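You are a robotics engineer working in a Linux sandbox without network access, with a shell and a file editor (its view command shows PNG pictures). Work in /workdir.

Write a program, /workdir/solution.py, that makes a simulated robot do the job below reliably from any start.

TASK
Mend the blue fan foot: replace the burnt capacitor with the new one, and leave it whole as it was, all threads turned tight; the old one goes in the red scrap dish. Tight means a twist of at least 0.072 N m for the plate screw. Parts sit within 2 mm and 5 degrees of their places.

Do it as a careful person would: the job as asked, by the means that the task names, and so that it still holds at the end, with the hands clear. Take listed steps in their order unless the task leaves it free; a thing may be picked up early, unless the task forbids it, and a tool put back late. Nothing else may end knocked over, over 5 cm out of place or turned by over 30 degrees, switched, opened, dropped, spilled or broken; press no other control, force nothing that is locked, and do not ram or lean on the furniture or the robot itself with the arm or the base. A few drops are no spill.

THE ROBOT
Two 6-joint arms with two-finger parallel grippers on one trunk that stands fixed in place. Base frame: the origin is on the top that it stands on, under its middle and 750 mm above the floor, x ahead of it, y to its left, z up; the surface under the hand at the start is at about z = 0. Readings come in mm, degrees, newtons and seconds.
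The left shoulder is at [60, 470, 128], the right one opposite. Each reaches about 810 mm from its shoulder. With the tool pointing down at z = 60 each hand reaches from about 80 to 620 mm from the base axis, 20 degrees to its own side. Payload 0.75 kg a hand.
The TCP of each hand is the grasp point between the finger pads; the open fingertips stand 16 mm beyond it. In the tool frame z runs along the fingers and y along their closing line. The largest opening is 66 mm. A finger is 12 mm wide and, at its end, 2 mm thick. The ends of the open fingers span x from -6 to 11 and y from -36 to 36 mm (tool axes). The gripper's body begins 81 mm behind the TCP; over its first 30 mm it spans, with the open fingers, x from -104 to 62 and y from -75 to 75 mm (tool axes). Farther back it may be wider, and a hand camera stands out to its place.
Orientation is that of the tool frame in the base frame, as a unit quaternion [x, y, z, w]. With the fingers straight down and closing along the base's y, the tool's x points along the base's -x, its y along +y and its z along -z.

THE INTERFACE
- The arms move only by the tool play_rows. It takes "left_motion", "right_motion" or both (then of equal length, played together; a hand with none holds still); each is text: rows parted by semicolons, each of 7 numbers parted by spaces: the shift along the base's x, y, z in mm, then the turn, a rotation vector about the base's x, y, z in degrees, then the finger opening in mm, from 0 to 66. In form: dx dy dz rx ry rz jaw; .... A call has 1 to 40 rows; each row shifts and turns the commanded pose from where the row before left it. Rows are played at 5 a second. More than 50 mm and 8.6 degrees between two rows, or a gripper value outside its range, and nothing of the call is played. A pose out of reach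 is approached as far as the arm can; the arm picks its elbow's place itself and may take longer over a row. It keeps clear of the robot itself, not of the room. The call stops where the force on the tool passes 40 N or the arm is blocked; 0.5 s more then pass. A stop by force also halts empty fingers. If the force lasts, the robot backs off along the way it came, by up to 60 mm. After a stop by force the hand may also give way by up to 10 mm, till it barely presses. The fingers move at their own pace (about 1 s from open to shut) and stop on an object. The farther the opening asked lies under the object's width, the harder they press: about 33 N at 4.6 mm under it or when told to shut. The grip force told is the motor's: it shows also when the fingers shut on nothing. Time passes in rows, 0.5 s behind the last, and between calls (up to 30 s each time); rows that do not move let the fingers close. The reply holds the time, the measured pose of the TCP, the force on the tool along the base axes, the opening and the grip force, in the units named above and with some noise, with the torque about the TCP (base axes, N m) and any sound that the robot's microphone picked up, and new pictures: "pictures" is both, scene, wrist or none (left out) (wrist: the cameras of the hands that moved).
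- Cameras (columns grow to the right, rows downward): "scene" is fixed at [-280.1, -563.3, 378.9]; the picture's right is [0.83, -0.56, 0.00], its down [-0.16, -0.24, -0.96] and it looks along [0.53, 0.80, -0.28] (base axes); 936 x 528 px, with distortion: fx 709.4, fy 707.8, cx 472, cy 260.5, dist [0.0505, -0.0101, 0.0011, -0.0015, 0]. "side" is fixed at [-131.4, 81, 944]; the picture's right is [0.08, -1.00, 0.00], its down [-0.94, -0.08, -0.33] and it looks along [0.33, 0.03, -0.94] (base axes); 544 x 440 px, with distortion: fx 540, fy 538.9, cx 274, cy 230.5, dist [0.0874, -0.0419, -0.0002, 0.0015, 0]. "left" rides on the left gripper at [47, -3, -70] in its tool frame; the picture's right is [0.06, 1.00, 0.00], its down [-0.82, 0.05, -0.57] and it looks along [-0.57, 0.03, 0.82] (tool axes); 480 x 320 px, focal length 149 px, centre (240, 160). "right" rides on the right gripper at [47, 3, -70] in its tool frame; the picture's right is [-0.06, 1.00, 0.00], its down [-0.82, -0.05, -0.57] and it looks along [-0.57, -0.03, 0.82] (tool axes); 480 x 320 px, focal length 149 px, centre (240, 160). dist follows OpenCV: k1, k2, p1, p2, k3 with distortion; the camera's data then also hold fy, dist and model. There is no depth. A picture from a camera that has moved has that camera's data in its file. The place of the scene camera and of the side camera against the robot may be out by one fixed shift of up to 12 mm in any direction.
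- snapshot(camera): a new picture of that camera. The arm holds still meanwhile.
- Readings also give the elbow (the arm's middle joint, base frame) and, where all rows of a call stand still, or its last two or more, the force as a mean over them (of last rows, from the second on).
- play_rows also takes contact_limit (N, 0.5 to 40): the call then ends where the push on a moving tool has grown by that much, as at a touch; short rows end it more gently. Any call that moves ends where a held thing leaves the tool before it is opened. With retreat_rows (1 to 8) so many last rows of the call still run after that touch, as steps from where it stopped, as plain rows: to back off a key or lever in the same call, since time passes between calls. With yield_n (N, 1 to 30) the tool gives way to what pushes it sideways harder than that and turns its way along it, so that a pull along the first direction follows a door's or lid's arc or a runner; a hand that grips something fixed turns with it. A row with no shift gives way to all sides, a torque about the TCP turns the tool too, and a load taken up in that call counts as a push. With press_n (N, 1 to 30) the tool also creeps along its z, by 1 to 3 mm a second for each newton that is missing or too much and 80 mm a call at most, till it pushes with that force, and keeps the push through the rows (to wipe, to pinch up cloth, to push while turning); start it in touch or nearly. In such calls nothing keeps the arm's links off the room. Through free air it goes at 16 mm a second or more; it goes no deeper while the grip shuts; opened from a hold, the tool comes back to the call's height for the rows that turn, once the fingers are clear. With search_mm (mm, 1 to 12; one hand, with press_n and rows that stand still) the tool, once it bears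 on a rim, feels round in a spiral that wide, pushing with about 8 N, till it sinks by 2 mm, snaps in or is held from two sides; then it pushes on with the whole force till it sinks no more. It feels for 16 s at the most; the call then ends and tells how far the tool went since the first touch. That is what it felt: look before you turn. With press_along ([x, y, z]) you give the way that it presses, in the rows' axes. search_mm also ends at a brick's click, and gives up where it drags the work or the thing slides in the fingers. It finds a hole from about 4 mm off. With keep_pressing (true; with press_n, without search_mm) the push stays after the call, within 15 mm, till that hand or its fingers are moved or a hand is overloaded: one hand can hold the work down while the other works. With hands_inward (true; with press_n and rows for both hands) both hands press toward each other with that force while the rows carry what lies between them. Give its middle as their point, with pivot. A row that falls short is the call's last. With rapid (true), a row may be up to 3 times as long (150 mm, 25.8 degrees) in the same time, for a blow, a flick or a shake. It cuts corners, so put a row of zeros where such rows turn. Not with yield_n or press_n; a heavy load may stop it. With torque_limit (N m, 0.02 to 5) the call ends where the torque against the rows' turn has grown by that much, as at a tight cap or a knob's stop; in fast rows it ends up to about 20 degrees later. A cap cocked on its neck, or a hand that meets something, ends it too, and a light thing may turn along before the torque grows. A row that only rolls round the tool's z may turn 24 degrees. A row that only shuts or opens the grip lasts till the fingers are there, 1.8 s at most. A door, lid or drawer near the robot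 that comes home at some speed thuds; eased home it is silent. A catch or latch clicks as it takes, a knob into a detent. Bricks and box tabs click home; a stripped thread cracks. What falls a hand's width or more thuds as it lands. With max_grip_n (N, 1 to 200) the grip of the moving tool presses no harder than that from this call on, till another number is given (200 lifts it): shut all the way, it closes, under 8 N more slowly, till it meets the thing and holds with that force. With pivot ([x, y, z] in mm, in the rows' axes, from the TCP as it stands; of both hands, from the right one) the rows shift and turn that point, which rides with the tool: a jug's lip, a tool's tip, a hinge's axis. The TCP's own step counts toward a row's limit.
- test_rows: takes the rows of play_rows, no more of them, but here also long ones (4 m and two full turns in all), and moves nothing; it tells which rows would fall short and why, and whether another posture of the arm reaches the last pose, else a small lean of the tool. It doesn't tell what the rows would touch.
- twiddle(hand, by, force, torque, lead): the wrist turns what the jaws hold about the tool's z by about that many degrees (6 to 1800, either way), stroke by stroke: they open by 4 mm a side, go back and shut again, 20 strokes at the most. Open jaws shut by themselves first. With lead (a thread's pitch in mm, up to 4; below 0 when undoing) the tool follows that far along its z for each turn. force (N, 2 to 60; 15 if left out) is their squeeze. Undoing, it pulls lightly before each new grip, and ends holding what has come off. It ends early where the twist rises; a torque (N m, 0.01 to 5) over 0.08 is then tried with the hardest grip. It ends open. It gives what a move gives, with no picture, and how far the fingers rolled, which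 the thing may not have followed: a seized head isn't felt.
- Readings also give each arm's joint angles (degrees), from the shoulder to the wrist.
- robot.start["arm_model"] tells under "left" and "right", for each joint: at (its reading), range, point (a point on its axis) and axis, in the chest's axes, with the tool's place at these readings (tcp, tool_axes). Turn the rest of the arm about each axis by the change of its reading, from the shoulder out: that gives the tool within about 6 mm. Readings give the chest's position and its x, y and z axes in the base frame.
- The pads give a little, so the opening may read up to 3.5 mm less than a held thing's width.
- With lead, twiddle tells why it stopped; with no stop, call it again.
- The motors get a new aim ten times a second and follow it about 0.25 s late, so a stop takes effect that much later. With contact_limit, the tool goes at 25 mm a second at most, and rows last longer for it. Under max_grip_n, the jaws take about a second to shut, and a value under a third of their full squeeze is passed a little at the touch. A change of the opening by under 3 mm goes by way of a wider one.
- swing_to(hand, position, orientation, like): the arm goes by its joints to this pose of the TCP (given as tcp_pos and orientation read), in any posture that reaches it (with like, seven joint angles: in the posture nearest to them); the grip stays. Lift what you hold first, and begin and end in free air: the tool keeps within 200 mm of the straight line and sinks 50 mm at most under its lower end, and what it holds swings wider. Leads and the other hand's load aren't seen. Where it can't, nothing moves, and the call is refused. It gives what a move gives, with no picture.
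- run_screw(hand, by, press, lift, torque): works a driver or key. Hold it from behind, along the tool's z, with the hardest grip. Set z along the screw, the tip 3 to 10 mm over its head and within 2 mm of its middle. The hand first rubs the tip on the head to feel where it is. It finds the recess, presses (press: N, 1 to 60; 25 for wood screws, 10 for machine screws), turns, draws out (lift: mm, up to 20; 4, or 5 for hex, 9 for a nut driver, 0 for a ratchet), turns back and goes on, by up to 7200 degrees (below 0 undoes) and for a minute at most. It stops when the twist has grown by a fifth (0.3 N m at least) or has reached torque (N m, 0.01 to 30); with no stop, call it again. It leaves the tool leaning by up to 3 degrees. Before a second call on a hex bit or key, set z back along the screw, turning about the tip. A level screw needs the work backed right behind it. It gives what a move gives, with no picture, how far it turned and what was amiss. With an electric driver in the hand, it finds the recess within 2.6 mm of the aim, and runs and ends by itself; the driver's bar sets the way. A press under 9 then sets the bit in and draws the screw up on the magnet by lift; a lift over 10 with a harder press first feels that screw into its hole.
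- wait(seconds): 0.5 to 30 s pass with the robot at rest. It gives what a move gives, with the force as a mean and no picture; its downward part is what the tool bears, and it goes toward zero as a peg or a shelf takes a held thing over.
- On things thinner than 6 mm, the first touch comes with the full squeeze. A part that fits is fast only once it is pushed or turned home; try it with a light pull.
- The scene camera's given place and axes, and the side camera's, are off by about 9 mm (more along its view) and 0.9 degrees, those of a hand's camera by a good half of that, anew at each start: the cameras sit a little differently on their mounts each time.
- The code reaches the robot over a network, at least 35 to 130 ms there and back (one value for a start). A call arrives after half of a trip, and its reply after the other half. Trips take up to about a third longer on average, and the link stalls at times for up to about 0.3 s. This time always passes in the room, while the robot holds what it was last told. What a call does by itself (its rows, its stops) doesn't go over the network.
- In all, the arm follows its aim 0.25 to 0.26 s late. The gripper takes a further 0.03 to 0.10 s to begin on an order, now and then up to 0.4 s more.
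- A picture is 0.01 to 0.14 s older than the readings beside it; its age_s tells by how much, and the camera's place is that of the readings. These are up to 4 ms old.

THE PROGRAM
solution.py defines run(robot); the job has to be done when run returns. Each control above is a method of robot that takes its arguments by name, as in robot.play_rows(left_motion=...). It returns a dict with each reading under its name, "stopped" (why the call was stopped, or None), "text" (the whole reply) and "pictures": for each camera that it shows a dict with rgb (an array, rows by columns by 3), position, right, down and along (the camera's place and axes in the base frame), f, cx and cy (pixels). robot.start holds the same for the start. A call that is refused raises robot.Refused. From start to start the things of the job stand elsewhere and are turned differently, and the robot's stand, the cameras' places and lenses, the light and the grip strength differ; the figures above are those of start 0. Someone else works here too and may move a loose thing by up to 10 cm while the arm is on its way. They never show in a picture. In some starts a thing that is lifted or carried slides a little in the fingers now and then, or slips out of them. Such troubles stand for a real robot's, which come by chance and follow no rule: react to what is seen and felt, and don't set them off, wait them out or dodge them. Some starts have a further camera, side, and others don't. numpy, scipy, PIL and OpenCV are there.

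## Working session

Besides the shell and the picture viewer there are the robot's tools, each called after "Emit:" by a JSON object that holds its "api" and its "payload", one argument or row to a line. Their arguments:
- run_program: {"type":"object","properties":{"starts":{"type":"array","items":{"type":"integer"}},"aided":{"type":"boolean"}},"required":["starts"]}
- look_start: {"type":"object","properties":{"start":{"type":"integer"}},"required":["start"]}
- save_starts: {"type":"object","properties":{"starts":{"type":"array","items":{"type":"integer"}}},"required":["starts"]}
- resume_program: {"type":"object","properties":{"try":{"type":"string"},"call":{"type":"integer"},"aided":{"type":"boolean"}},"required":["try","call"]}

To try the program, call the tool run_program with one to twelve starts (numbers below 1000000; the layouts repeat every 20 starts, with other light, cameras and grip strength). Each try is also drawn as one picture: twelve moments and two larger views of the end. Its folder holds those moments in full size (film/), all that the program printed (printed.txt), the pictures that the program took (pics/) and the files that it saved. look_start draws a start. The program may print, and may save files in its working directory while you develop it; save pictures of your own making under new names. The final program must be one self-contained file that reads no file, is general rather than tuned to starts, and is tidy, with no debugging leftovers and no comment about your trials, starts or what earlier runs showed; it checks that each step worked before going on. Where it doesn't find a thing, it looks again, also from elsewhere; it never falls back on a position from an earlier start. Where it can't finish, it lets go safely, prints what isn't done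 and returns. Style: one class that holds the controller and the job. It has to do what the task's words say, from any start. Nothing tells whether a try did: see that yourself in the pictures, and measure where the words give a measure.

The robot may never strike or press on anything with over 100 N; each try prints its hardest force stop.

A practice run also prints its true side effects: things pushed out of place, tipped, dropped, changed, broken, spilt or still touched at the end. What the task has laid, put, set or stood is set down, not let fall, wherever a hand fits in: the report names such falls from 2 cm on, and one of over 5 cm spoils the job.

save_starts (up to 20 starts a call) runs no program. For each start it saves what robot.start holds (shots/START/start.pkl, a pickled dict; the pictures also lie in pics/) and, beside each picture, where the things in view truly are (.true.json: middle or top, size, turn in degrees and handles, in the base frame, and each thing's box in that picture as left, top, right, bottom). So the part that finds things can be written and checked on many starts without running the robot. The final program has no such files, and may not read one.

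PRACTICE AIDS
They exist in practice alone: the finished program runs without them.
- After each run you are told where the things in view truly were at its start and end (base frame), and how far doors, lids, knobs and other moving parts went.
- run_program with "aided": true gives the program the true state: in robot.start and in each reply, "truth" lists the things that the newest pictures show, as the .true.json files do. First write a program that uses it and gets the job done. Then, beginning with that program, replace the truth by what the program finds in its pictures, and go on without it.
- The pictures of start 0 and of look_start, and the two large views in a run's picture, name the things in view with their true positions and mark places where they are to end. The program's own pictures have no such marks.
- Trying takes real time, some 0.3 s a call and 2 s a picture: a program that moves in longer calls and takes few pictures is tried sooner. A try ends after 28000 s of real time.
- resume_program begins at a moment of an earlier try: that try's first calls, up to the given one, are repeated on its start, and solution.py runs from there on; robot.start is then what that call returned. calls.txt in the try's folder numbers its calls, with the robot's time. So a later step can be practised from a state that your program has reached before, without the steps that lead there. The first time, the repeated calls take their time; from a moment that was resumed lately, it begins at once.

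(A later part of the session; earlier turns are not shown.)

```bash
cd /workdir && cat src/00_head.py src/10_arm.py
```

```text
"""Replace the capacitor in the blue fan foot.

All places are in the work frame: its origin lies on the table under the middle
of the foot, its axes run along the foot's sides. Each hand learns how its joint
readings map to that frame from what its own camera sees of the foot's rim.
Lengths are in mm, angles in degrees.
"""
from itertools import product
from types import SimpleNamespace

import cv2
import numpy as np
from scipy import ndimage
from scipy.spatial.transform import Rotation

# The parts.
MAT_Z, BORDER_Z, CLEAT_Z, RIM_Z, PLATE_Z = 8.0, 13.0, 24.0, 52.0, 51.0
OVERHEAD_Z, PARK_Z, FRONT_X = 255.0, 270.0, 175.0
SCREWS = np.array([[55.0, 55, 0], [-55, 55, 0], [55, -55, 0], [-55, -55, 0]])
BOSS_Z, DISH_Z, HEAD_HEIGHT, HEAD_WIDTH, RIB_WIDTH = 48.0, 12.0, 3.1, 7.9, 14.0
STROKE, TWIST, WORK_Y = 190.0, 0.15, -40.0
CAPACITOR, DISH, TRAY = (37.0, 15.0, 25.0), (92.0, 72.0), (240.0, 500.0)
DRIVER_TIP_Z, HOLDER_Z, HANDLE_Z, CAP_Z, DRIVER_YAW = 10.0, 83.0, 148.0, 203.0, 50.0

# The hand: straight edges and the outline of one finger, with y counted from its pad.
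TIP, PAD_X = 15.0, 3.3
FINGER_EDGES = np.array([
    [[17.76, 23.03, -33.42], [7.92, 0.76, 16.3]], [[11.61, 0.1, 14.7], [2.06, -0.07, 14.99]],
    [[-0.95, -0.28, 17.22], [-26.01, 6.75, -52.09]], [[3.65, 6.1, -20.23], [9.66, 6.07, -43.11]],
    [[10.13, 6.37, -44.49], [19.15, 7.59, -54.1]], [[18.65, 7.69, -56.49], [7.48, 7.55, -56.57]]])
FINGER_OUTLINE = np.array([[9, 0, 16], [0, 0, 16], [-31, 7, -66], [-31, 7, -85],
                           [-31, 300, -85], [18, 300, -33], [18, 23, -33]], float)
JOINT_FRICTION = np.array([0.35, 0.55, 0.38, 0.05, 0.08, 0.2])
JOINT_STIFFNESS = 7000.0  # N mm for each degree, at the shoulder and the elbow.
PECKS = np.array([[0, 0, 0], [0, 0, 0], [1.5, 0, 0], [-1.5, 0, 0], [0, 1.5, 0], [0, -1.5, 0]])
STILL = np.zeros(6)
POSE_SCATTER = np.array([0.3, 0.3, 0.3, 0.1, 0.1, 0.1])


def require(condition, trouble):
    if not condition:
        raise RuntimeError(trouble)


def frame(position=(0, 0, 0), turn=(0, 0, 0)):
    """A 4 x 4 pose from a position and a rotation vector."""
    pose = np.eye(4)
    pose[:3, :3] = cv2.Rodrigues(np.radians(np.array(turn, float)))[0]
    pose[:3, 3] = position
    return pose


def upright(position, yaw):
    """The tool pointing down, with its camera looking toward yaw."""
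    return frame(position, (0, 0, yaw)) @ frame(turn=(0, 180, 0))


def raised(pose, height):
    return frame((0, 0, height)) @ pose


def nudge(pose, step):
    """The pose shifted and turned by six numbers given in the outer axes."""
    moved = frame(turn=step[3:6]) @ pose
    moved[:3, 3] = pose[:3, 3] + step[:3]
    return moved


def gap(goal, pose):
    """The step that nudges pose to goal."""
    turn = Rotation.from_matrix(goal[:3, :3] @ pose[:3, :3].T).as_rotvec(degrees=True)
    return np.r_[goal[:3, 3] - pose[:3, 3], turn]


def place(pose, points):
    return np.asarray(points, float) @ pose[:3, :3].T + pose[:3, 3]


def wrap(angle, period=360.0):
    return (angle + period / 2) % period - period / 2


def eased(rows, length):
    """The shares of a way that are done after each row; a fast move gets a soft start and end."""
    count = int(rows) + 1
    shares = np.arange(1.0, count + 1)
    return (np.r_[0.3, shares[:-1], count - 0.4, count - 0.12, count] if length / count > 3 else shares) / count


def square_distance(points, half, radius):
    """How far points lie outside a level square with round corners."""
    local = abs(np.asarray(points)[..., :2]) - (half - radius)
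    return np.linalg.norm(np.maximum(local, 0), axis=-1) + np.minimum(local.max(-1), 0) - radius


def filled(low, high, spacing=12.0):
    """A grid of points that fills a box."""
    axes = [np.linspace(a, b, int((b - a) / spacing) + 2) for a, b in zip(low, high)]
    return np.stack(np.meshgrid(*axes), -1).reshape(-1, 3)


def rounded_square(half, radius, z, step=3.0):
    """Points on a level square with round corners, and their outward normals."""
    flat = half - radius
    side = np.linspace(-flat, flat, int(2 * flat / step))
    arc = np.linspace(0, np.pi / 2, int(radius * np.pi / 2 / step) + 2)[1:-1]
    normals = np.vstack([np.tile([1.0, 0, 0], (len(side), 1)), np.c_[np.cos(arc), np.sin(arc), 0 * arc]])
    points = radius * normals + [flat, 0, z]
    points[:, 1] += np.r_[side, np.full(len(arc), flat)]
    turns = [frame(turn=(0, 0, a)) for a in (0, 90, 180, 270)]
    return np.vstack([place(t, points) for t in turns]), np.vstack([place(t, normals) for t in turns])


def circle(radius, centre, count=24):
    angles = np.arange(count) * 2 * np.pi / count
    return centre + radius * np.c_[np.cos(angles), np.sin(angles), 0 * angles]


def box(size, centre=(0, 0, 0)):
    return centre + (np.mgrid[:2, :2, :2].reshape(3, -1).T - 0.5) * size


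def robust_step(residuals, x, prior):
    """One Gauss-Newton step with Cauchy weights; prior is the information that holds x at zero."""
    r = residuals(x)
    jac = np.array([(residuals(x + 1e-3 * e) - r) / 1e-3 for e in np.eye(len(x))]).T
    dx = np.zeros(len(x))
    for _ in range(8):
        weighted = jac.T / (1 + (r + jac @ dx) ** 2)
        information = weighted @ jac + prior
        dx = -np.linalg.solve(information, weighted @ r + prior @ x)
    return x + dx, r + jac @ dx, information


def project(view, camera, points):
    local = (np.asarray(points, float) - camera[:3, 3]) @ camera[:3, :3]
    return view.centre + view.f * local[..., :2] / np.maximum(local[..., 2:], 1e-3)


def back_project(view, camera, pixels, z):
    flat = (np.asarray(pixels, float) - view.centre) / view.f
    rays = np.concatenate([flat, np.ones(flat.shape[:-1] + (1,))], -1) @ camera[:3, :3].T
    return camera[:3, 3] + rays * (z - camera[2, 3]) / np.minimum(rays[..., 2:], -1e-3)


def sample(image, pixels):
    if image.ndim == 3:
        return np.stack([sample(channel, pixels) for channel in cv2.split(image)], -1)
    return ndimage.map_coordinates(image, [pixels[..., 1], pixels[..., 0]], order=1, mode="nearest")


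def edge_pixels(view, camera, points, tangents):
    """Where points of an edge fall in the picture, and the edge's unit normals there."""
    pixels = project(view, camera, points)
    along = project(view, camera, points + 0.1 * tangents) - pixels
    along /= np.linalg.norm(along, axis=1, keepdims=True) + 1e-12
    return pixels, np.c_[along[:, 1], -along[:, 0]]


def find_edges(image, pixels, normals, reach):
    """The steepest rise, or change of colour, within reach along each normal: its place and its slope."""
    steps = np.arange(-reach - 1, reach + 1.01, 0.25)
    line = pixels[:, None] + steps[:, None] * normals[:, None]
    aside = np.c_[-normals[:, 1], normals[:, 0]][:, None]
    profile = sum(sample(image, line + k * aside) for k in (-1, 0, 1)) / 3
    slope = 4 * ndimage.gaussian_filter1d(profile, 2.5, axis=1, order=1, mode="nearest")
    if image.ndim == 3:
        slope = np.sqrt(slope.mean(2) ** 2 + 6 * slope.var(2))
    row = np.arange(len(pixels))
    at = np.argmax((slope * np.exp(-0.5 * (steps / reach) ** 2))[:, 4:-4], axis=1) + 4
    for _ in range(3):
        at = at + (slope[row, at + 1] > slope[row, at]) - 1 * (slope[row, at - 1] > slope[row, at])
    before, peak, after = slope[row, at - 1], slope[row, at], slope[row, at + 1]
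    offset = steps[at] + 0.125 * np.clip((before - after) / np.minimum(before - 2 * peak + after, -1e-9), -2, 2)
    return pixels + offset[:, None] * normals, np.where(abs(offset) < reach, peak, 0)


def grid(half, cell):
    """A level square of points round the origin."""
    steps = np.arange(-round(half / cell), round(half / cell) + 1) * cell
    return np.stack(np.meshgrid(steps, steps, 0.0, indexing="ij"), -1)[:, :, 0]


def top_view(view, image, places):
    """What the image shows at a grid of places."""
    return cv2.remap(image, np.float32(project(view, view.camera, places)), None, cv2.INTER_LINEAR)


def cover(view, points):
    """The pixels that a convex body hides."""
    mask, points = np.zeros_like(view.light), points[(points - view.camera[:3, 3]) @ view.camera[:3, 2] > 20]
    if len(points):
        cv2.fillConvexPoly(mask, cv2.convexHull(np.int32(project(view, view.camera, points))), 1)
    return mask


def find_ring(view, near, reach, bore, radius):
    """The best place within reach for a bright level ring round a dark hole, and how well it matches."""
    half = int(2 * radius + 7)
    out = np.hypot(*np.mgrid[-half:half + 1, -half:half + 1] * 0.5)
    hole, ring, outside = out < bore - 0.4, (out > bore + 0.7) & (out < radius - 0.5), abs(out - radius - 2.2) < 1
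    kernel = np.float32(ring / ring.sum() - 0.6 * hole / hole.sum() - 0.4 * outside / outside.sum())
    places = grid(reach + half / 2, 0.5) + near
    match = cv2.matchTemplate(top_view(view, view.light, places), kernel, cv2.TM_CCOEFF_NORMED)
    _, score, _, (j, i) = cv2.minMaxLoc(match)
    return places[i + half, j + half], score


def patches(view, mask, z):
    """The mask's patches, taken to lie at height z: for each its pose, with x the long way, and its two sizes."""
    found = []
    for contour in cv2.findContours(np.uint8(mask * view.free), cv2.RETR_EXTERNAL, cv2.CHAIN_APPROX_NONE)[0]:
        if len(contour) > 12 and sample(cv2.erode(view.free, None), contour).min() > 0:
            outline = back_project(view, view.camera, contour, z)[..., :2]
            centre, sizes, yaw = cv2.minAreaRect(np.float32(outline))
            found.append((frame((*centre, z), (0, 0, yaw + 90 * (sizes[1] > sizes[0]))), max(sizes), min(sizes)))
    return found


def silhouette(view, pose, parts):
    """Points and tangents along the outlines of a body's convex parts, in the body's frame."""
    points, tangents = [], []
    for part in parts:
        pixels = np.clip(project(view, view.camera, place(pose, part)), -2000, 2000)
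        hull = cv2.convexHull(pixels.astype(np.float32), returnPoints=False)[:, 0]
        for i, j in zip(hull, np.roll(hull, -1)):
            count = min(int(np.linalg.norm(pixels[j] - pixels[i]) / 2.5) + 1, 30)
            points.append(part[i] + (np.arange(count)[:, None] + 0.5) / count * (part[j] - part[i]))
            tangents += [(part[j] - part[i]) / np.linalg.norm(part[j] - part[i])] * count
    return np.vstack(points), np.array(tangents)


def fit_body(view, pose, parts, spread, reaches):
    """Fit a body's pose to its outline; gives the pose and the share of the visible outline that agrees."""
    x = np.zeros(6)
    for reach in reaches:
        guess = pose @ frame(x[:3], x[3:])
        points, tangents = silhouette(view, guess, parts)
        pixels, normals = edge_pixels(view, view.camera, place(guess, points), tangents @ guess[:3, :3].T)
        found, slope = find_edges(view.colour, pixels, normals, reach)
        visible = sample(view.free, pixels) > 0.99
        weight = visible * (slope > 2) * np.clip(slope / 10, 0.3, 1) * 4 / reach

        def misses(step):
            moved = place(pose @ frame(step[:3], step[3:]), points)
            return ((project(view, view.camera, moved) - found) * normals).sum(1)
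        x = robust_step(lambda step: misses(step) * weight, x, np.diag(np.array(spread, float) ** -2))[0]
    return pose @ frame(x[:3], x[3:]), np.sum((abs(misses(x)) < 0.9) & (weight > 0)) / max(visible.sum(), 12)


# The plate as convex parts, counted from the middle of its top: the slab, the rib and the screw heads.
SCREW_HEAD = np.vstack([circle(4, (0, 0, 0.6)), circle(4, (0, 0, 2.8)), circle(3.4, (0, 0, 3.7))])
PLATE = [np.vstack([rounded_square(74.3, 24.3, z, 8)[0] for z in (0, -3)]), box((14, 61, 10), (0, 0, 5)),
         *(SCREW_HEAD + screw for screw in SCREWS)]
BLOCK, SOCKET = [box(CAPACITOR), box(CAPACITOR)[1::2]], frame((0, 0, 31.5), (0, 0, 90))
FOOT = np.vstack([rounded_square(80, 30, z, 10)[0] for z in (MAT_Z, RIM_Z)])
SEAT, RIB_GRIP = frame((0, 0, PLATE_Z)), upright((0, 0, 18), -90) @ frame((-PAD_X, 0, 0))
# The room that the hand takes up: rail, camera, bracket and wrist; and one finger.
HAND = np.vstack([filled((-42, -75, -108), (16, 75, -81)), filled((16, -16, -95), (62, 16, -65)),
                  filled((-104, -24, -152), (-20, 24, -98)), filled((-30, -32, -235), (30, 32, -108), 25)])
FINGER = np.vstack([np.linspace(*ends, 10) for ends in (
    ((8, 2, 15), (18, 24, -33)), ((-2, 2, 15), (-31, 7, -66)), ((-2, 2, 15), (-20, 38, -66)))])


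class FanFootRepair:
    """The controller of both arms, and the job."""

    def __init__(self, robot):
        self.robot = robot
        self.reply = robot.start
        self.right = self.make_arm("right", -1)
        self.left = self.make_arm("left", 1)
        self.holder = None  # The mouth of the screwdriver's holder.
        self.dish = None
        self.plate = None  # Its pose while it is off the foot.
        self.plate_level = None  # The height at which the fingertips meet the seated plate.
        self.tray_shift = 0.0
        self.sounds = ""

    # ------------------------------------------------------------------ the arms

    def make_arm(self, name, side):
        model = self.robot.start["arm_model"][name]
        chest = np.array(self.robot.start["chest position"], float)
        axes = np.array(model["axis"], float)
        real = np.linalg.norm(axes, axis=1) > 0.5
        tool, mount = frame(chest + model["tcp"]), frame((47.2, -2.8 * side, -70.9))
        tool[:3, :3] = Rotation.from_matrix(np.array(model["tool_axes"]).T).as_matrix()
        mount[:3, :3] = Rotation.from_euler("ZXZ", [-90 - 3.45 * side, 35.1, 180], degrees=True).as_matrix()
        arm = SimpleNamespace(
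            name=name, side=side, real=real, tool=tool, mount=mount,
            axes=axes[real] / np.linalg.norm(axes[real], axis=1, keepdims=True),
            points=np.array(model["point"])[real] + chest, rest=np.array(model["at"])[real],
            limits=np.array(model["range"])[real], jaw=66.0, load=None,
            # What to add to the six joint readings, and then to the position, to reach the work frame.
            offsets=np.zeros(9), doubt=np.diag([4, 0.4, 0.4, 3, 3, 4, 60, 60, 2.0]) ** 2,
            # How far each joint's command must lie from its angle to bear the arm's weight.
            lead=np.array([0, -0.9, -0.5, 0, 0, 0]), slack=np.zeros(6))
        self.read(arm)
        arm.command = self.forward(arm, arm.joints)[0]
        return arm

    @staticmethod
    def forward(arm, joints):
        """The tool's pose at these joint angles, and how it changes with each of them."""
        pose, axes, points = np.eye(4), [], []
        for axis, point, angle in zip(arm.axes, arm.points, joints - arm.rest):
            axes.append(pose[:3, :3] @ axis)
            points.append(place(pose, point))
            link = frame(turn=axis * angle)
            link[:3, 3] = point - link[:3, :3] @ point
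            pose = pose @ link
        pose = pose @ arm.tool
        return pose, np.c_[np.radians(np.cross(axes, pose[:3, 3] - points)), axes].T

    def inverse(self, arm, goal, joints):
        """The joint angles for a pose, found from nearby ones; None if it is out of reach."""
        for _ in range(30):
            pose, jac = self.forward(arm, joints)
            miss = gap(goal, pose)
            if np.abs(miss).max() < 0.004:
                joints = wrap(joints)
                within = (joints > arm.limits[:, 0] + 1) & (joints < arm.limits[:, 1] - 1)
                return joints if within.all() else None
            step = np.linalg.solve(jac.T @ jac + 1e-4 * np.eye(6), jac.T @ miss)
            joints = joints + step * min(1.0, 15 / np.abs(step).max())
        return None

    def read(self, arm):
        """Take over the last reply; the tool's pose refines the rounded joint readings."""
        joints = np.array(self.reply[arm.name + "_joint angles"], float)[arm.real]
        told = frame(self.reply[arm.name + "_tcp_pos"])
        told[:3, :3] = Rotation.from_quat(self.reply[arm.name + "_orientation"]).as_matrix()
        pose, jac = self.forward(arm, joints)
        arm.joints = joints + np.linalg.solve(jac.T @ jac + 2 * np.eye(6), jac.T @ gap(told, pose))
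        arm.opening = self.reply[arm.name + "_opening"]
        arm.force = np.array(self.reply[arm.name + "_force"], float)
        arm.moment = np.array(self.reply[arm.name + "_moment"], float)

    def pose(self, arm, joints=None):
        """Where the tool is in the work frame, now or at these joint readings."""
        joints = arm.joints if joints is None else joints
        return frame(arm.offsets[6:]) @ self.forward(arm, joints + arm.offsets[:6])[0]

    def held(self, arm):
        """The pose of the hand's load, or of the empty hand."""
        return self.pose(arm) if arm.load is None else self.pose(arm) @ arm.load

    def joints_for(self, arm, goal, near=None):
        """The joint readings at which the tool has this pose in the work frame, or None."""
        if near is None:
            near = min((np.array([70.0, 20, 80, 0, 80, roll]) for roll in (-135, -45, 45, 135)),
                       key=lambda joints: np.linalg.norm(gap(goal, self.pose(arm, joints))[3:]))
        joints = self.inverse(arm, frame(-arm.offsets[6:]) @ goal, near + arm.offsets[:6])
        return None if joints is None else joints - arm.offsets[:6]

    def take(self, reply):
        self.reply = reply
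        self.sounds += str(reply.get("heard") or "")
        self.read(self.left)
        self.read(self.right)
        return not reply["stopped"]

    def swing(self, arm, joints):
        """Go to these joint angles. Unlike rows, this leaves the command known."""
        arm.command, like = self.forward(arm, joints + arm.lead)[0], np.zeros(len(arm.real))
        like[arm.real] = joints
        self.take(self.robot.swing_to(
            hand=arm.name, position=arm.command[:3, 3].tolist(), like=like.tolist(),
            orientation=Rotation.from_matrix(arm.command[:3, :3]).as_quat().tolist()))

    def play(self, arm, rows, **options):
        """Play rows of (step, opening) and keep track of the command; False if the twist or a lost pinch ended them."""
        arm.slack = np.zeros(6)
        for first in range(0, len(rows), 40):
            batch = rows[first:first + 40]
            text = "; ".join(" ".join(f"{v:.4f}" for v in (*step, jaw)) for step, jaw in batch)
            for step, arm.jaw in batch:
                arm.command = nudge(arm.command, step)
            if not self.take(self.robot.play_rows(**{arm.name + "_motion": text}, **options)):
                arm.command = self.forward(arm, arm.joints + arm.lead)[0]
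                reason = self.reply["stopped"]
                require("torque" in reason or (arm.load is None and "left the tool" in reason), reason)
                return False
        return True

    def rows_through(self, arm, commands, jaw):
        """Rows that lead the command through these sets of joint angles."""
        rows, last = [], arm.command
        for joints in commands:
            pose = self.forward(arm, joints)[0]
            step = gap(pose, last)
            parts = int(max(np.linalg.norm(step[:3]) / 48, np.linalg.norm(step[3:]) / 8.4)) + 1
            rows += [(step / parts, jaw)] * parts
            last = pose
        return rows

    def follow(self, arm, path, jaw, learn=True):
        """Go through joint readings. Each command leads by the joint's friction, and drops that lead at the end."""
        signs, commands = np.zeros(6), []
        for last, joints in zip([arm.joints, *path], path):
            signs = np.where(abs(joints - last) > 0.04 / len(path), np.sign(joints - last), signs)
            commands.append(joints + arm.lead + signs * JOINT_FRICTION)
        commands += [commands[-1], path[-1] + arm.lead]
        self.play(arm, self.rows_through(arm, commands, arm.jaw if jaw is None else jaw))
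        if learn:
            arm.lead[:3] += 0.5 * np.clip(path[-1] - arm.joints, -0.6, 0.6)[:3]

    def move(self, arm, goal, speed=30.0, jaw=None, learn=True):
        """Go straight to a pose; speed is in mm a row."""
        start, path = self.pose(arm), [arm.joints]
        way = gap(goal, start)
        for share in eased(max(np.linalg.norm(way[:3]) / speed, np.linalg.norm(way[3:]) / 7), np.abs(way).max()):
            path.append(self.joints_for(arm, nudge(start, share * way), path[-1]))
            require(path[-1] is not None, f"a pose is out of the {arm.name} arm's reach")
        self.follow(arm, path[1:], jaw, learn)

    def carry(self, arm, goal, speed=25.0, learn=True):
        """Move the load straight to a pose."""
        self.move(arm, goal @ np.linalg.inv(arm.load), speed, learn=learn)

    def overhead(self, arm, joints, height):
        """These joint readings with the hand lifted to a height; it is drawn in and righted as far as that needs."""
        unrolled = joints * [1, 1, 1, 1, 1, 0]
        pose = self.pose(arm, unrolled)
        inward = (arm.points[1] + arm.offsets[6:] - pose[:3, 3]) * [0.3, 0.3, 0]
        relief = np.r_[inward, np.degrees(np.cross(pose[:3, 2], [0, 0, -1]))]
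        for share in np.linspace(0, 1, 11) if height > pose[2, 3] + 5 else ():
            found = self.joints_for(arm, nudge(raised(pose, height - pose[2, 3]), share * relief), unrolled)
            if found is not None and found[2] > 20:
                return np.r_[found[:5], joints[5]]
        return joints

    def travel(self, arm, goal, jaw=None, heights=(0, 130, 190, OVERHEAD_Z)):
        """Go to a pose by the joints, at the lowest of these heights at which the way is clear."""
        end, jaw = self.joints_for(arm, goal), arm.jaw if jaw is None else jaw
        require(end is not None, f"a pose is out of the {arm.name} arm's reach")
        for height in heights:
            path = [arm.joints]
            for stop in (self.overhead(arm, arm.joints, height), self.overhead(arm, end, height), end):
                last = path[-1]
                way = np.linalg.norm(gap(self.pose(arm, stop), self.pose(arm, last))[:3])
                if way > 0.01 or len(path) == 1 and stop is end:
                    rows = max(way / 35, np.abs(stop - last).max() / 7)
                    path += [last + share * (stop - last) for share in eased(rows, 99)]
            room = [self.clearance(arm, joints, max(jaw, arm.opening)) for joints in path]
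            if min(room) > min(12, room[0] - 2, room[-1] - 2):
                break
        self.follow(arm, path[1:], jaw)

    def clearance(self, arm, joints, jaw):
        """How far the hand and forearm are from the foot, the screwdriver and the leaflet's side of the table."""
        tool = self.pose(arm, joints)
        fingers = FINGER + [0, jaw / 2, 0]
        points = place(tool, np.vstack([HAND, fingers, fingers * [1, -1, 1]]))
        x, y, z = points.T
        out = square_distance(points, 80, 30)
        room = [np.maximum(abs(out + 2.5) - 2.5, z - RIM_Z), 0.8 * (FRONT_X + 0.7 * z - x),
                np.max([abs(out - 8) - 8, np.minimum(abs(x), abs(y)) - 31, z - CLEAT_Z], axis=0),
                np.maximum(abs(abs(x) - TRAY[0] / 2 + 2) - 4, z - BORDER_Z)]
        if self.holder is not None:
            upper = self.pose(arm, np.r_[joints[:3], arm.rest[3:] - arm.offsets[3:6]]) @ np.linalg.inv(arm.tool)
            for body, radius in ((points, 20), (np.linspace(*place(upper, arm.points[[2, 4]]), 20), 55)):
                room.append(np.hypot(np.hypot(*(body - self.holder)[:, :2].T), np.maximum(body[:, 2] - 198, 0)) - radius)
        return min(part.min() for part in room)

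    def creep(self, arm, point, stride, rests=1):
        """One short step of the load or the empty hand toward a point, allowing for the joints that stick."""
        wanted = np.clip((point - self.held(arm)[:3, 3]) * [0.7, 0.7, 1], [-2, -2, -stride], [2, 2, stride])
        jac, before, slack = self.forward(arm, arm.joints)[1], arm.joints, arm.slack
        rates, step = np.linalg.inv(jac)[:, :3], np.zeros(3)
        for _ in range(60):
            pull = slack + rates @ step
            step += 0.3 * (wanted - jac[:3] @ (pull - np.clip(pull, -JOINT_FRICTION, JOINT_FRICTION)) - 0.06 * step)
        self.play(arm, [(np.r_[step, 0, 0, 0], arm.jaw)] + [(STILL, arm.jaw)] * rests)
        moved = arm.joints - before
        slack = np.where(abs(moved) > 0.08, np.sign(moved), slack + rates @ step - moved)
        arm.slack = np.clip(slack, -JOINT_FRICTION, JOINT_FRICTION)

    def steer(self, arm, point, stride=2.5):
        """Creep straight up or down to a point; False if something is in the way."""
        way = point[2] - self.held(arm)[2, 3]
        for _ in range(int(abs(way) / stride) + 4):
            self.creep(arm, point, stride)
            if (point[2] - self.held(arm)[2, 3]) * np.sign(way) < 0.6:
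                return True
            if arm.force[2] * np.sign(way) < -12:
                break
        return False

    def swirl(self, arm, point, radius):
        """Swing the load from the wrist in a shrinking spiral that ends over a point."""
        spiral = np.tile(circle(radius, 0, 8), (5, 1)) * np.linspace(1, 0, 40)[:, None] + point - self.held(arm)[:3, 3]
        commands = np.tile(self.inverse(arm, arm.command, arm.joints), (len(spiral), 1))
        commands[:, 3:5] += np.linalg.solve(self.forward(arm, arm.joints)[1][:2, 3:5], spiral[:, :2].T).T
        self.play(arm, self.rows_through(arm, commands, arm.jaw))

    def stiffness(self, arm):
        """How many newtons the tool presses for each mm that its command lies too low."""
        return 3.4e5 / np.sum((arm.command[:2, 3] - arm.points[1, :2]) ** 2)

    def touch_down(self, arm, point, press=4.0):
        """Creep down toward a point till the tool bears on something; gives the push, or 0 if there was none."""
        self.set_jaw(arm, arm.jaw)
        forces = [arm.force[2]]
        while len(forces) < 30 and self.held(arm)[2, 3] > point[2] + 0.6:
            self.creep(arm, point, np.clip(3 / self.stiffness(arm), 0.6, 2), rests=2)
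            push = arm.force[2] - np.median(forces[:3])
            if push > press:
                return push
            forces.append(arm.force[2])
        return 0.0

    def press(self, arm, force):
        """Lean the shoulder and the elbow so that the tool presses straight down with that much more force."""
        lean = -np.degrees(self.forward(arm, arm.joints)[1][2]) * [0, 1, 1, 0, 0, 0] * force / JOINT_STIFFNESS
        command = self.inverse(arm, arm.command, arm.joints)
        self.play(arm, self.rows_through(arm, [command + share * lean for share in (0.4, 0.8, 1, 1, 1)], arm.jaw))

    def set_jaw(self, arm, jaw):
        self.play(arm, [(STILL, jaw)] * 2)
```

```bash
cd /workdir && cat src/20_sight.py src/30_setup.py src/40_screws.py
```

```text
    # ------------------------------------------------------------------ sight

    def picture(self, arm):
        """A picture of the hand's camera, with the fingers masked and the colours balanced."""
        shot = self.robot.snapshot(camera=arm.name)["pictures"][arm.name]
        rgb = shot["rgb"].astype(np.float32)
        view = SimpleNamespace(f=shot["f"], centre=np.array([shot["cx"], shot["cy"]]) - 0.5, opening=arm.opening,
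                               light=rgb @ np.float32([0.299, 0.587, 0.114]), camera=self.pose(arm) @ arm.mount)
        fingers = np.zeros(view.light.shape, np.uint8)
        for side in (-1, 1):
            outline = project(view, arm.mount, (FINGER_OUTLINE + [0, arm.opening / 2, 0]) * [1, side, 1])
            cv2.fillPoly(fingers, [np.round(outline).astype(np.int32)], 1)
        view.free = np.pad(1 - cv2.dilate(fingers, np.ones((5, 5)))[3:-3, 3:-3], 3).astype(np.float32)
        core = cv2.erode(fingers, np.ones((9, 9))) > 0
        black = rgb[core & (view.light <= np.percentile(view.light[core], 70))].mean(0)
        colours = cv2.blur(rgb, (3, 3))[(view.free > 0) & (rgb.max(2) < 248)]
        ranked = colours[np.argsort(colours.sum(1))]
        white = np.median(ranked[int(0.8 * len(ranked)):int(0.97 * len(ranked))], axis=0)
        view.colour = cv2.GaussianBlur(np.maximum((rgb - black) / np.maximum(white - black, 10) * 125 + 25, 0),
                                       (0, 0), 0.7)
        red, green, blue = cv2.split(view.colour)
        view.red = (red - green - abs(green - blue)) / (red + green + blue + 60)
        view.blue = np.clip(((blue - red) / (blue + red + 80) - 0.09) / 0.08, 0, 1) * view.free
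        return view

    @staticmethod
    def finger_edges(opening):
        points, tangents = [], []
        counts = (20, 4, 30, 8, 10, 8) if opening > 40 else (20, 4, 30)
        for side in (-1, 1):
            for (first, last), count in zip(FINGER_EDGES, counts):
                margin = 0.25 if count == 4 else 0.1
                shares = np.linspace(margin, 1 - margin, count)[:, None]
                points.append((first + shares * (last - first) + [0, opening / 2, 0]) * [1, side, 1])
                tangents += [-side * (last - first) * [1, side, 1] / np.linalg.norm(last - first)] * count
        return np.vstack(points), np.array(tangents)

    def fit_mount(self, arm, views):
        """How the camera sits on the hand, from the edges of the fingers; and the share of edges that agree."""
        grid = np.arange(-21, 21.1, 1.5)
        shifts = np.stack(np.meshgrid(grid, grid, grid), -1).reshape(-1, 3)
        shifts = shifts[np.linalg.norm(shifts @ arm.mount[:3, :3] / [3, 3, 6], axis=1) < 4.5]
        edges, score = [(view, *self.finger_edges(view.opening)) for view in views], 0
        for view, points, tangents in edges:
            normals = 3 * edge_pixels(view, arm.mount, points, tangents)[1]
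            pixels, image = project(view, arm.mount, points - shifts[:, None]), np.log(view.light + 15)
            score = score + np.clip(sample(image, pixels + normals) - sample(image, pixels - normals), -0.5, 0.5).sum(1)
        x = np.r_[shifts[np.argmax(score)], 0, 0, 0]
        for reach in (6, 4, 3, 2, 2):
            seen = []
            for view, points, tangents in edges:
                pixels, normals = edge_pixels(view, nudge(arm.mount, x), points, tangents)
                found, slope = find_edges(view.light, pixels, normals, reach)
                seen.append(np.c_[points, found, normals][slope > 4])
            points, found, normals = np.split(np.vstack(seen), [3, 5], axis=1)
            x, misses, _ = robust_step(
                lambda s: ((project(views[0], nudge(arm.mount, s), points) - found) * normals).sum(1) * 6 / reach,
                x, np.diag(np.array([4, 4, 6, 0.2, 0.2, 0.2]) ** -2.0))
        return nudge(arm.mount, x), np.sum(abs(misses) < 1.5) / sum(len(e[1]) for e in edges)

    @staticmethod
    def find_foot(view):
        """Search a whole picture for the blue rim; gives the camera's rough pose in the work frame."""
        cell, half = 3.0, 34
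        x, y = np.mgrid[-half:half + 1, -half:half + 1] * cell
        kernels = {}
        for yaw in range(-16, 17, 4):
            local = abs(place(frame(turn=(0, 0, -yaw)), np.stack([x, y, 0 * x], -1))[..., :2]) - 50
            depth = np.linalg.norm(np.maximum(local, 0), axis=2) + np.minimum(local.max(2), 0) - 27.5
            ring, inside, outside = np.exp(-0.5 * (depth / 3) ** 2), abs(depth + 16) < 8, abs(depth - 18) < 7
            kernels[yaw] = np.float32(ring / ring.sum() - 0.5 * inside / inside.sum() - 0.5 * outside / outside.sum())
        x, y = np.mgrid[-30:420:cell, -330:380:cell]
        table, best = np.stack([x, y, np.full(x.shape, RIM_Z)], -1), (-np.inf, None)
        for rise, roll, pitch in np.mgrid[-10:11:10, -9:10:3, -9:10:3].reshape(3, -1).T:
            camera = nudge(view.camera, np.array([0, 0, rise, roll, pitch, 0.0]))
            pixels = project(view, camera, table).astype(np.float32)
            plan = cv2.remap(view.blue, pixels[..., 0], pixels[..., 1], cv2.INTER_LINEAR)
            for yaw, kernel in kernels.items():
                _, score, _, (j, i) = cv2.minMaxLoc(cv2.matchTemplate(plan, kernel, cv2.TM_CCORR))
                if score > best[0]:
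                    foot = frame(table[i + half, j + half] * [1, 1, 0], (0, 0, yaw))
                    best = score, np.linalg.inv(foot) @ camera
        return best[1]

    @staticmethod
    def fit_rim(view, camera, prior):
        """Fit the camera's pose to the rim. Gives the step to it, its information and the share of edges that agree."""
        outer, outward = rounded_square(80, 30, RIM_Z)
        tangents, middle, x = np.cross([0, 0, 1], outward), outer - 2.5 * outward, np.zeros(6)
        for reach in (14, 8, 4):
            guess, steps = nudge(camera, x), np.arange(-reach - 5, reach + 5.1, 0.5)
            blue = sample(view.blue, project(view, guess, middle[:, None] + steps[:, None] * outward[:, None]))
            ridge = (blue[:, 8:-12] + blue[:, 12:-8] - blue[:, :-20] - blue[:, 20:]) / 2
            found, normals = edge_pixels(view, guess, middle + steps[10 + ridge.argmax(1), None] * outward, tangents)
            good = (ridge.max(1) > 0.25) & (sample(view.free, found) > 0.99)
            x = robust_step(lambda s: ((project(view, nudge(camera, s), middle) - found) * normals).sum(1)[good]
                            * 4 / reach, x, prior)[0]
        points, off_rim = np.vstack([outer, outer - 5 * outward]), np.vstack([outward, -outward])
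        tangents, is_outer = np.vstack([tangents, tangents]), np.arange(len(points)) < len(outer)
        for reach in (2.5, 1.5, 1.5):
            guess = nudge(camera, x)
            pixels, normals = edge_pixels(view, guess, points, tangents)
            width = ((project(view, guess, points - 2.5 * off_rim) - pixels) * normals).sum(1, keepdims=True)
            normals *= np.sign(width)
            width = np.minimum(abs(width), 2.5)
            darker = sample(view.light, pixels + width * normals) < sample(view.light, pixels - 1.5 * normals)
            normals[darker & is_outer] *= -1
            found, slope = find_edges(view.light, pixels, normals, reach)
            visible = sample(view.free, pixels) > 0.99
            good = visible & (slope > 3)
            weight = (np.clip(slope / 15, 0.3, 1) * np.clip(width[:, 0] / 2, 0.3, 1))[good] * 5 / reach
            x, misses, information = robust_step(
                lambda s: ((project(view, nudge(camera, s), points) - found) * normals).sum(1)[good] * weight, x, prior)
        return x, information, np.sum(abs(misses / weight) < 0.75) / max(visible.sum(), 120)

    @staticmethod
    def fit_bosses(view, camera, prior):
        """Like fit_rim, for the open foot: by the four screw bosses and the rim's outer edge."""
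        bosses, spots, x = [], [], np.zeros(6)
        for boss in SCREWS + [0, 0, BOSS_Z]:
            spot, score = find_ring(view, boss, 8, 2.6, 6.8)
            if score > 0.4 and sample(view.free, project(view, camera, circle(6, spot))).min() > 0.5:
                bosses.append(boss)
                spots.append(project(view, camera, spot))
        if len(bosses) < 2:
            return x, prior, 0.0
        x = robust_step(lambda s: (project(view, nudge(camera, s), bosses) - spots).ravel() / 2, x, prior / 4)[0]
        points, outward = rounded_square(80, 30, RIM_Z)
        points = np.vstack([points] + [circle(size, boss, 12) for boss in bosses for size in (2.6, 6.8)])
        tangents = np.cross([0, 0, 1], np.vstack([outward] + [circle(1, 0, 12)] * 2 * len(bosses)))
        for reach in (2.5, 1.5, 1.5):
            pixels, normals = edge_pixels(view, nudge(camera, x), points, tangents)
            found, slope = find_edges(view.colour, pixels, normals, reach)
            visible = sample(view.free, pixels) > 0.99
            good = visible & (slope > 3)
            weight = np.clip(slope / 15, 0.3, 1)[good] * 5 / reach
            x, misses, information = robust_step(
                lambda s: ((project(view, nudge(camera, s), points) - found) * normals).sum(1)[good] * weight, x, prior)
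        return x, information, np.sum(abs(misses / weight) < 0.75) / max(visible.sum(), 120)

    def unsettle(self, shift=1.0, turn=0.6):
        """Note that the foot may have shifted and turned by about this much."""
        for arm in (self.left, self.right):
            swivel = np.zeros(9)
            swivel[0], swivel[6:] = 1, np.radians(np.cross(arm.axes[0], arm.points[0] + arm.offsets[6:]))
            arm.doubt += turn ** 2 * np.outer(swivel, swivel) + np.diag([0] * 6 + [shift, shift, 0]) ** 2

    def look(self, arm):
        """Take a picture and correct the arm's offsets by the foot in it; view.agreed tells how well it fitted."""
        view = self.picture(arm)
        tool = self.pose(arm)
        arm.doubt += np.diag([0.02, 0.01, 0.01, 0.02, 0.02, 0.05, 0.3, 0.3, 0.05]) ** 2
        lever = np.eye(6)
        lever[:3, 3:] = np.radians(np.cross(np.eye(3), view.camera[:3, 3] - tool[:3, 3])).T
        slopes = lever @ np.c_[self.forward(arm, arm.joints + arm.offsets[:6])[1], np.eye(6)[:, :3]]
        expected = slopes @ arm.doubt @ slopes.T + np.diag(POSE_SCATTER ** 2)
        fit = self.fit_rim if self.plate is None else self.fit_bosses
        step, information, view.agreed = fit(view, view.camera, np.linalg.inv(expected + np.eye(6)))
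        view.surprise = np.linalg.solve(lever, step)
        if view.agreed > 0.6:
            gain = arm.doubt @ slopes.T @ np.linalg.inv(expected + 6 * np.linalg.inv(information))
            arm.offsets += gain @ step
            arm.doubt -= gain @ slopes @ arm.doubt
            view.camera = self.pose(arm) @ arm.mount
        return view

    # ------------------------------------------------------------------ getting ready

    def park(self, arm):
        """Draw the hand up and back to its own side."""
        shoulder = arm.points[1] + arm.offsets[6:]
        goal = upright((shoulder[0] + 130, shoulder[1] - 130 * arm.side, PARK_Z), -60 * arm.side)
        self.travel(arm, goal, heights=[PARK_Z])

    def use(self, arm):
        """Make room for this arm."""
        other = self.left if arm is self.right else self.right
        if other.command[1, 3] * other.side < 270 or other.command[2, 3] < 240:
            self.park(other)
        return arm

    def calibrate(self, arm, spot):
        """Learn how the camera sits on the hand, and where the foot is; the search begins at a spot in the base frame."""
        yaw = -90 * arm.side
        for aside in (0, 60, -40, 120):
            arm.offsets[:] = 0
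            x, y = spot[0], spot[1] + aside * arm.side
            self.move(arm, upright((x, y + 60 * arm.side, PARK_Z), yaw), 40, jaw=30)
            views = [self.picture(arm)]
            self.move(arm, upright((x, y, 200 if aside < 100 else PARK_Z), yaw), 40, jaw=66)
            arm.mount, agreed = self.fit_mount(arm, views + [self.picture(arm)])
            view = self.picture(arm)
            camera = self.find_foot(view)
            step, _, found = self.fit_rim(view, camera, np.diag(np.array([10, 10, 10, 3, 3, 3]) ** -2.0))
            if agreed > 0.5 and found > 0.6:
                break
        else:
            raise RuntimeError(f"the {arm.name} camera doesn't find the fan foot")
        tool = nudge(camera, step) @ np.linalg.inv(arm.mount)
        arm.offsets[6:8] = gap(tool, self.pose(arm))[:2]
        for _ in range(3):
            slopes = np.c_[self.forward(arm, arm.joints + arm.offsets[:6])[1], np.eye(6)[:, :3]]
            expected = slopes @ arm.doubt @ slopes.T + np.diag([2, 2, 2, 0.5, 0.5, 0.5]) ** 2
            arm.offsets += arm.doubt @ slopes.T @ np.linalg.solve(expected, gap(tool, self.pose(arm)))
        for (x, y, z), turn in (((0, 20, 140), 0), ((0, 20, 130), 80), ((40, 40, 125), 0)):
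            self.move(arm, upright((x, y * arm.side, z), yaw + turn * arm.side))
            self.look(arm)
        self.inspect(arm)

    def inspect(self, arm):
        """Look at the foot from above till its place is certain; gives the last view."""
        for x, y, z in ((0, 20, 120), (0, 15, 110), (20, 30, 140), (-20, 10, 150), (0, 20, 120)):
            self.travel(arm, upright((x, y * arm.side, z), -90 * arm.side), 66 if arm.load is None else 0)
            view = self.look(arm)
            if view.agreed > 0.6 and np.linalg.norm(view.surprise[:3]) < 2.5:
                return view
            self.unsettle(3, 1)
        raise RuntimeError("the fan foot isn't seen in its place")

    def slide_tray(self, arm, distance):
        """Shift the tray along its length by the rib of the screwed-on plate; gives how far it went."""
        self.inspect(arm)
        require(self.grasp(arm, SEAT @ RIB_GRIP, 34, RIB_WIDTH), "the plate's rib can't be gripped")
        start = self.pose(arm)
        lead = np.sign(distance) * np.array([3.0, 8, 0])
        for share in np.linspace(0, 1, int(abs(distance) / 15) + 3)[1:]:
            goal = frame((0, share * distance, 0)) @ start
            self.move(arm, frame(lead) @ goal, 8, learn=False)
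            lead = np.clip(lead + 0.7 * gap(goal, self.pose(arm))[:3], [-10, -16, -2], [10, 16, 2])
        moved = gap(self.pose(arm), start)
        self.move(arm, self.pose(arm), learn=False)
        self.set_jaw(arm, 34)
        self.move(arm, raised(self.pose(arm), 25))
        for each in (self.left, self.right):
            each.offsets[6:8] -= moved[:2]
        self.unsettle(4, 2)
        self.inspect(arm)
        return moved[1]

    def grasp(self, arm, grip, jaw, width):
        """Come down on a thing of this width and shut the fingers on it; False if they don't get it."""
        self.travel(arm, raised(grip, 35), jaw)
        self.move(arm, raised(grip, 14), 15)
        if self.steer(arm, grip[:3, 3]):
            self.set_jaw(arm, 0)
            if abs(arm.opening + 0.5 - width) < 2:
                return True
        self.set_jaw(arm, jaw)
        self.move(arm, raised(grip, 35))
        return False

    def see_load(self, arm, parts):
        """Find anew how the load sits between the fingers."""
        view, pads = self.picture(arm), self.pose(arm) @ frame((PAD_X, 0, TIP - 4))
        inside = np.linalg.inv(pads) @ self.held(arm)
        parts, spread = [place(inside, part) for part in parts], (3, 0.02, 3, 0.02, 2.5, 0.02)
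        fits = [fit_body(view, pads @ frame((x, 0, z)), parts, spread, (3, 2, 1.5))
                for x, z in product((0, -3, 3), repeat=2)]
        found, agreed = fit_body(view, max(fits, key=lambda fit: fit[1])[0], parts, spread, (1.5, 1.5))
        dbg('#%d' % self.robot.n, 'load %.2f' % agreed, gap(np.linalg.inv(pads) @ found, np.eye(4)))
        if agreed > 0.5:
            arm.load = np.linalg.inv(self.pose(arm)) @ found @ inside

    def release(self, arm, push, jaw):
        """Take the push off a thing that has been set down, let go of it and rise."""
        self.press(arm, -push)
        self.set_jaw(arm, jaw)
        arm.load = None
        self.move(arm, raised(self.pose(arm), 30), 10, learn=False)

    def lower(self, arm, goal):
        """Bring the load down at a pose till it bears on something; gives the push."""
        self.carry(arm, raised(goal, 20), 15)
        self.steer(arm, raised(goal, 5)[:3, 3], 3)
        return self.touch_down(arm, raised(goal, -12)[:3, 3], 3)
    # ------------------------------------------------------------------ the screws, by hand

    @staticmethod
    def roll_steps(arm, pivot, angle, count):
        """Steps that roll the hand about a pivot given in its own frame; above zero is the way that tightens."""
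        poses = [arm.command @ pivot @ frame(turn=(0, 0, turn)) @ np.linalg.inv(pivot)
                 for turn in np.linspace(0, angle, count + 1)]
        return [gap(*pair) for pair in zip(poses[1:], poses)]

    def pinch_screw(self, arm, screw, yaw, rise):
        """Take hold of a screw's head that stands this far out."""
        for aside in PECKS[:4]:
            self.unsettle()
            self.inspect(arm)
            grip = upright(screw + aside + [0, 0, PLATE_Z + TIP + rise], yaw) @ frame((-PAD_X, 0, 0))
            if self.grasp(arm, grip, 26, HEAD_WIDTH):
                return
            rise = max(rise - 1.5, -1)
        raise RuntimeError("a screw's head can't be gripped")

    def twirl(self, arm, way, rise):
        """Give the pinched head two strokes, with the fingertips just clear of the plate; False if it is lost."""
        clear = self.pose(arm)[2, 3] - TIP - PLATE_Z
        lift = 1.5 if clear < -0.2 and arm.force[2] > 3.5 else np.clip(0.5 * (rise - clear), -1, 0.5)
        back = self.roll_steps(arm, frame((PAD_X - 0.8, 0, 0)), -way * STROKE, 8)
        steps = [STILL, *back, STILL]
        rows = 2 * ([(step, 18) for step in steps] + [(-step, 0) for step in steps[::-1]])
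        rows[1] = (back[0] + [0, 0, lift, 0, 0, 0], 18)
        return self.play(arm, rows, rapid=True) and abs(arm.opening - HEAD_WIDTH) < 1.5

    def spin_screws(self, arm, way, strokes):
        """Twirl the two screws on this arm's side; way is 1 to run them in and -1 to undo them."""
        for screw in SCREWS[SCREWS[:, 1] * arm.side > 0]:
            rises = [np.clip(0.3 * (done if way < 0 else 10 - done), 0, 1.5) - 0.4 for done in strokes[::2]]
            for _ in range(8):
                self.pinch_screw(arm, screw, -20 * arm.side - way * STROKE / 2, rises[0])
                while rises and self.twirl(arm, way, rises[0]):
                    rises.pop(0)
                self.set_jaw(arm, 22 if arm.opening > 2 else 0)
                self.move(arm, raised(self.pose(arm), 30), learn=False)
                self.swing(arm, arm.joints)
                if len(rises) <= (way > 0):
                    break
            else:
                raise RuntimeError("a screw keeps slipping out of the fingers")
```

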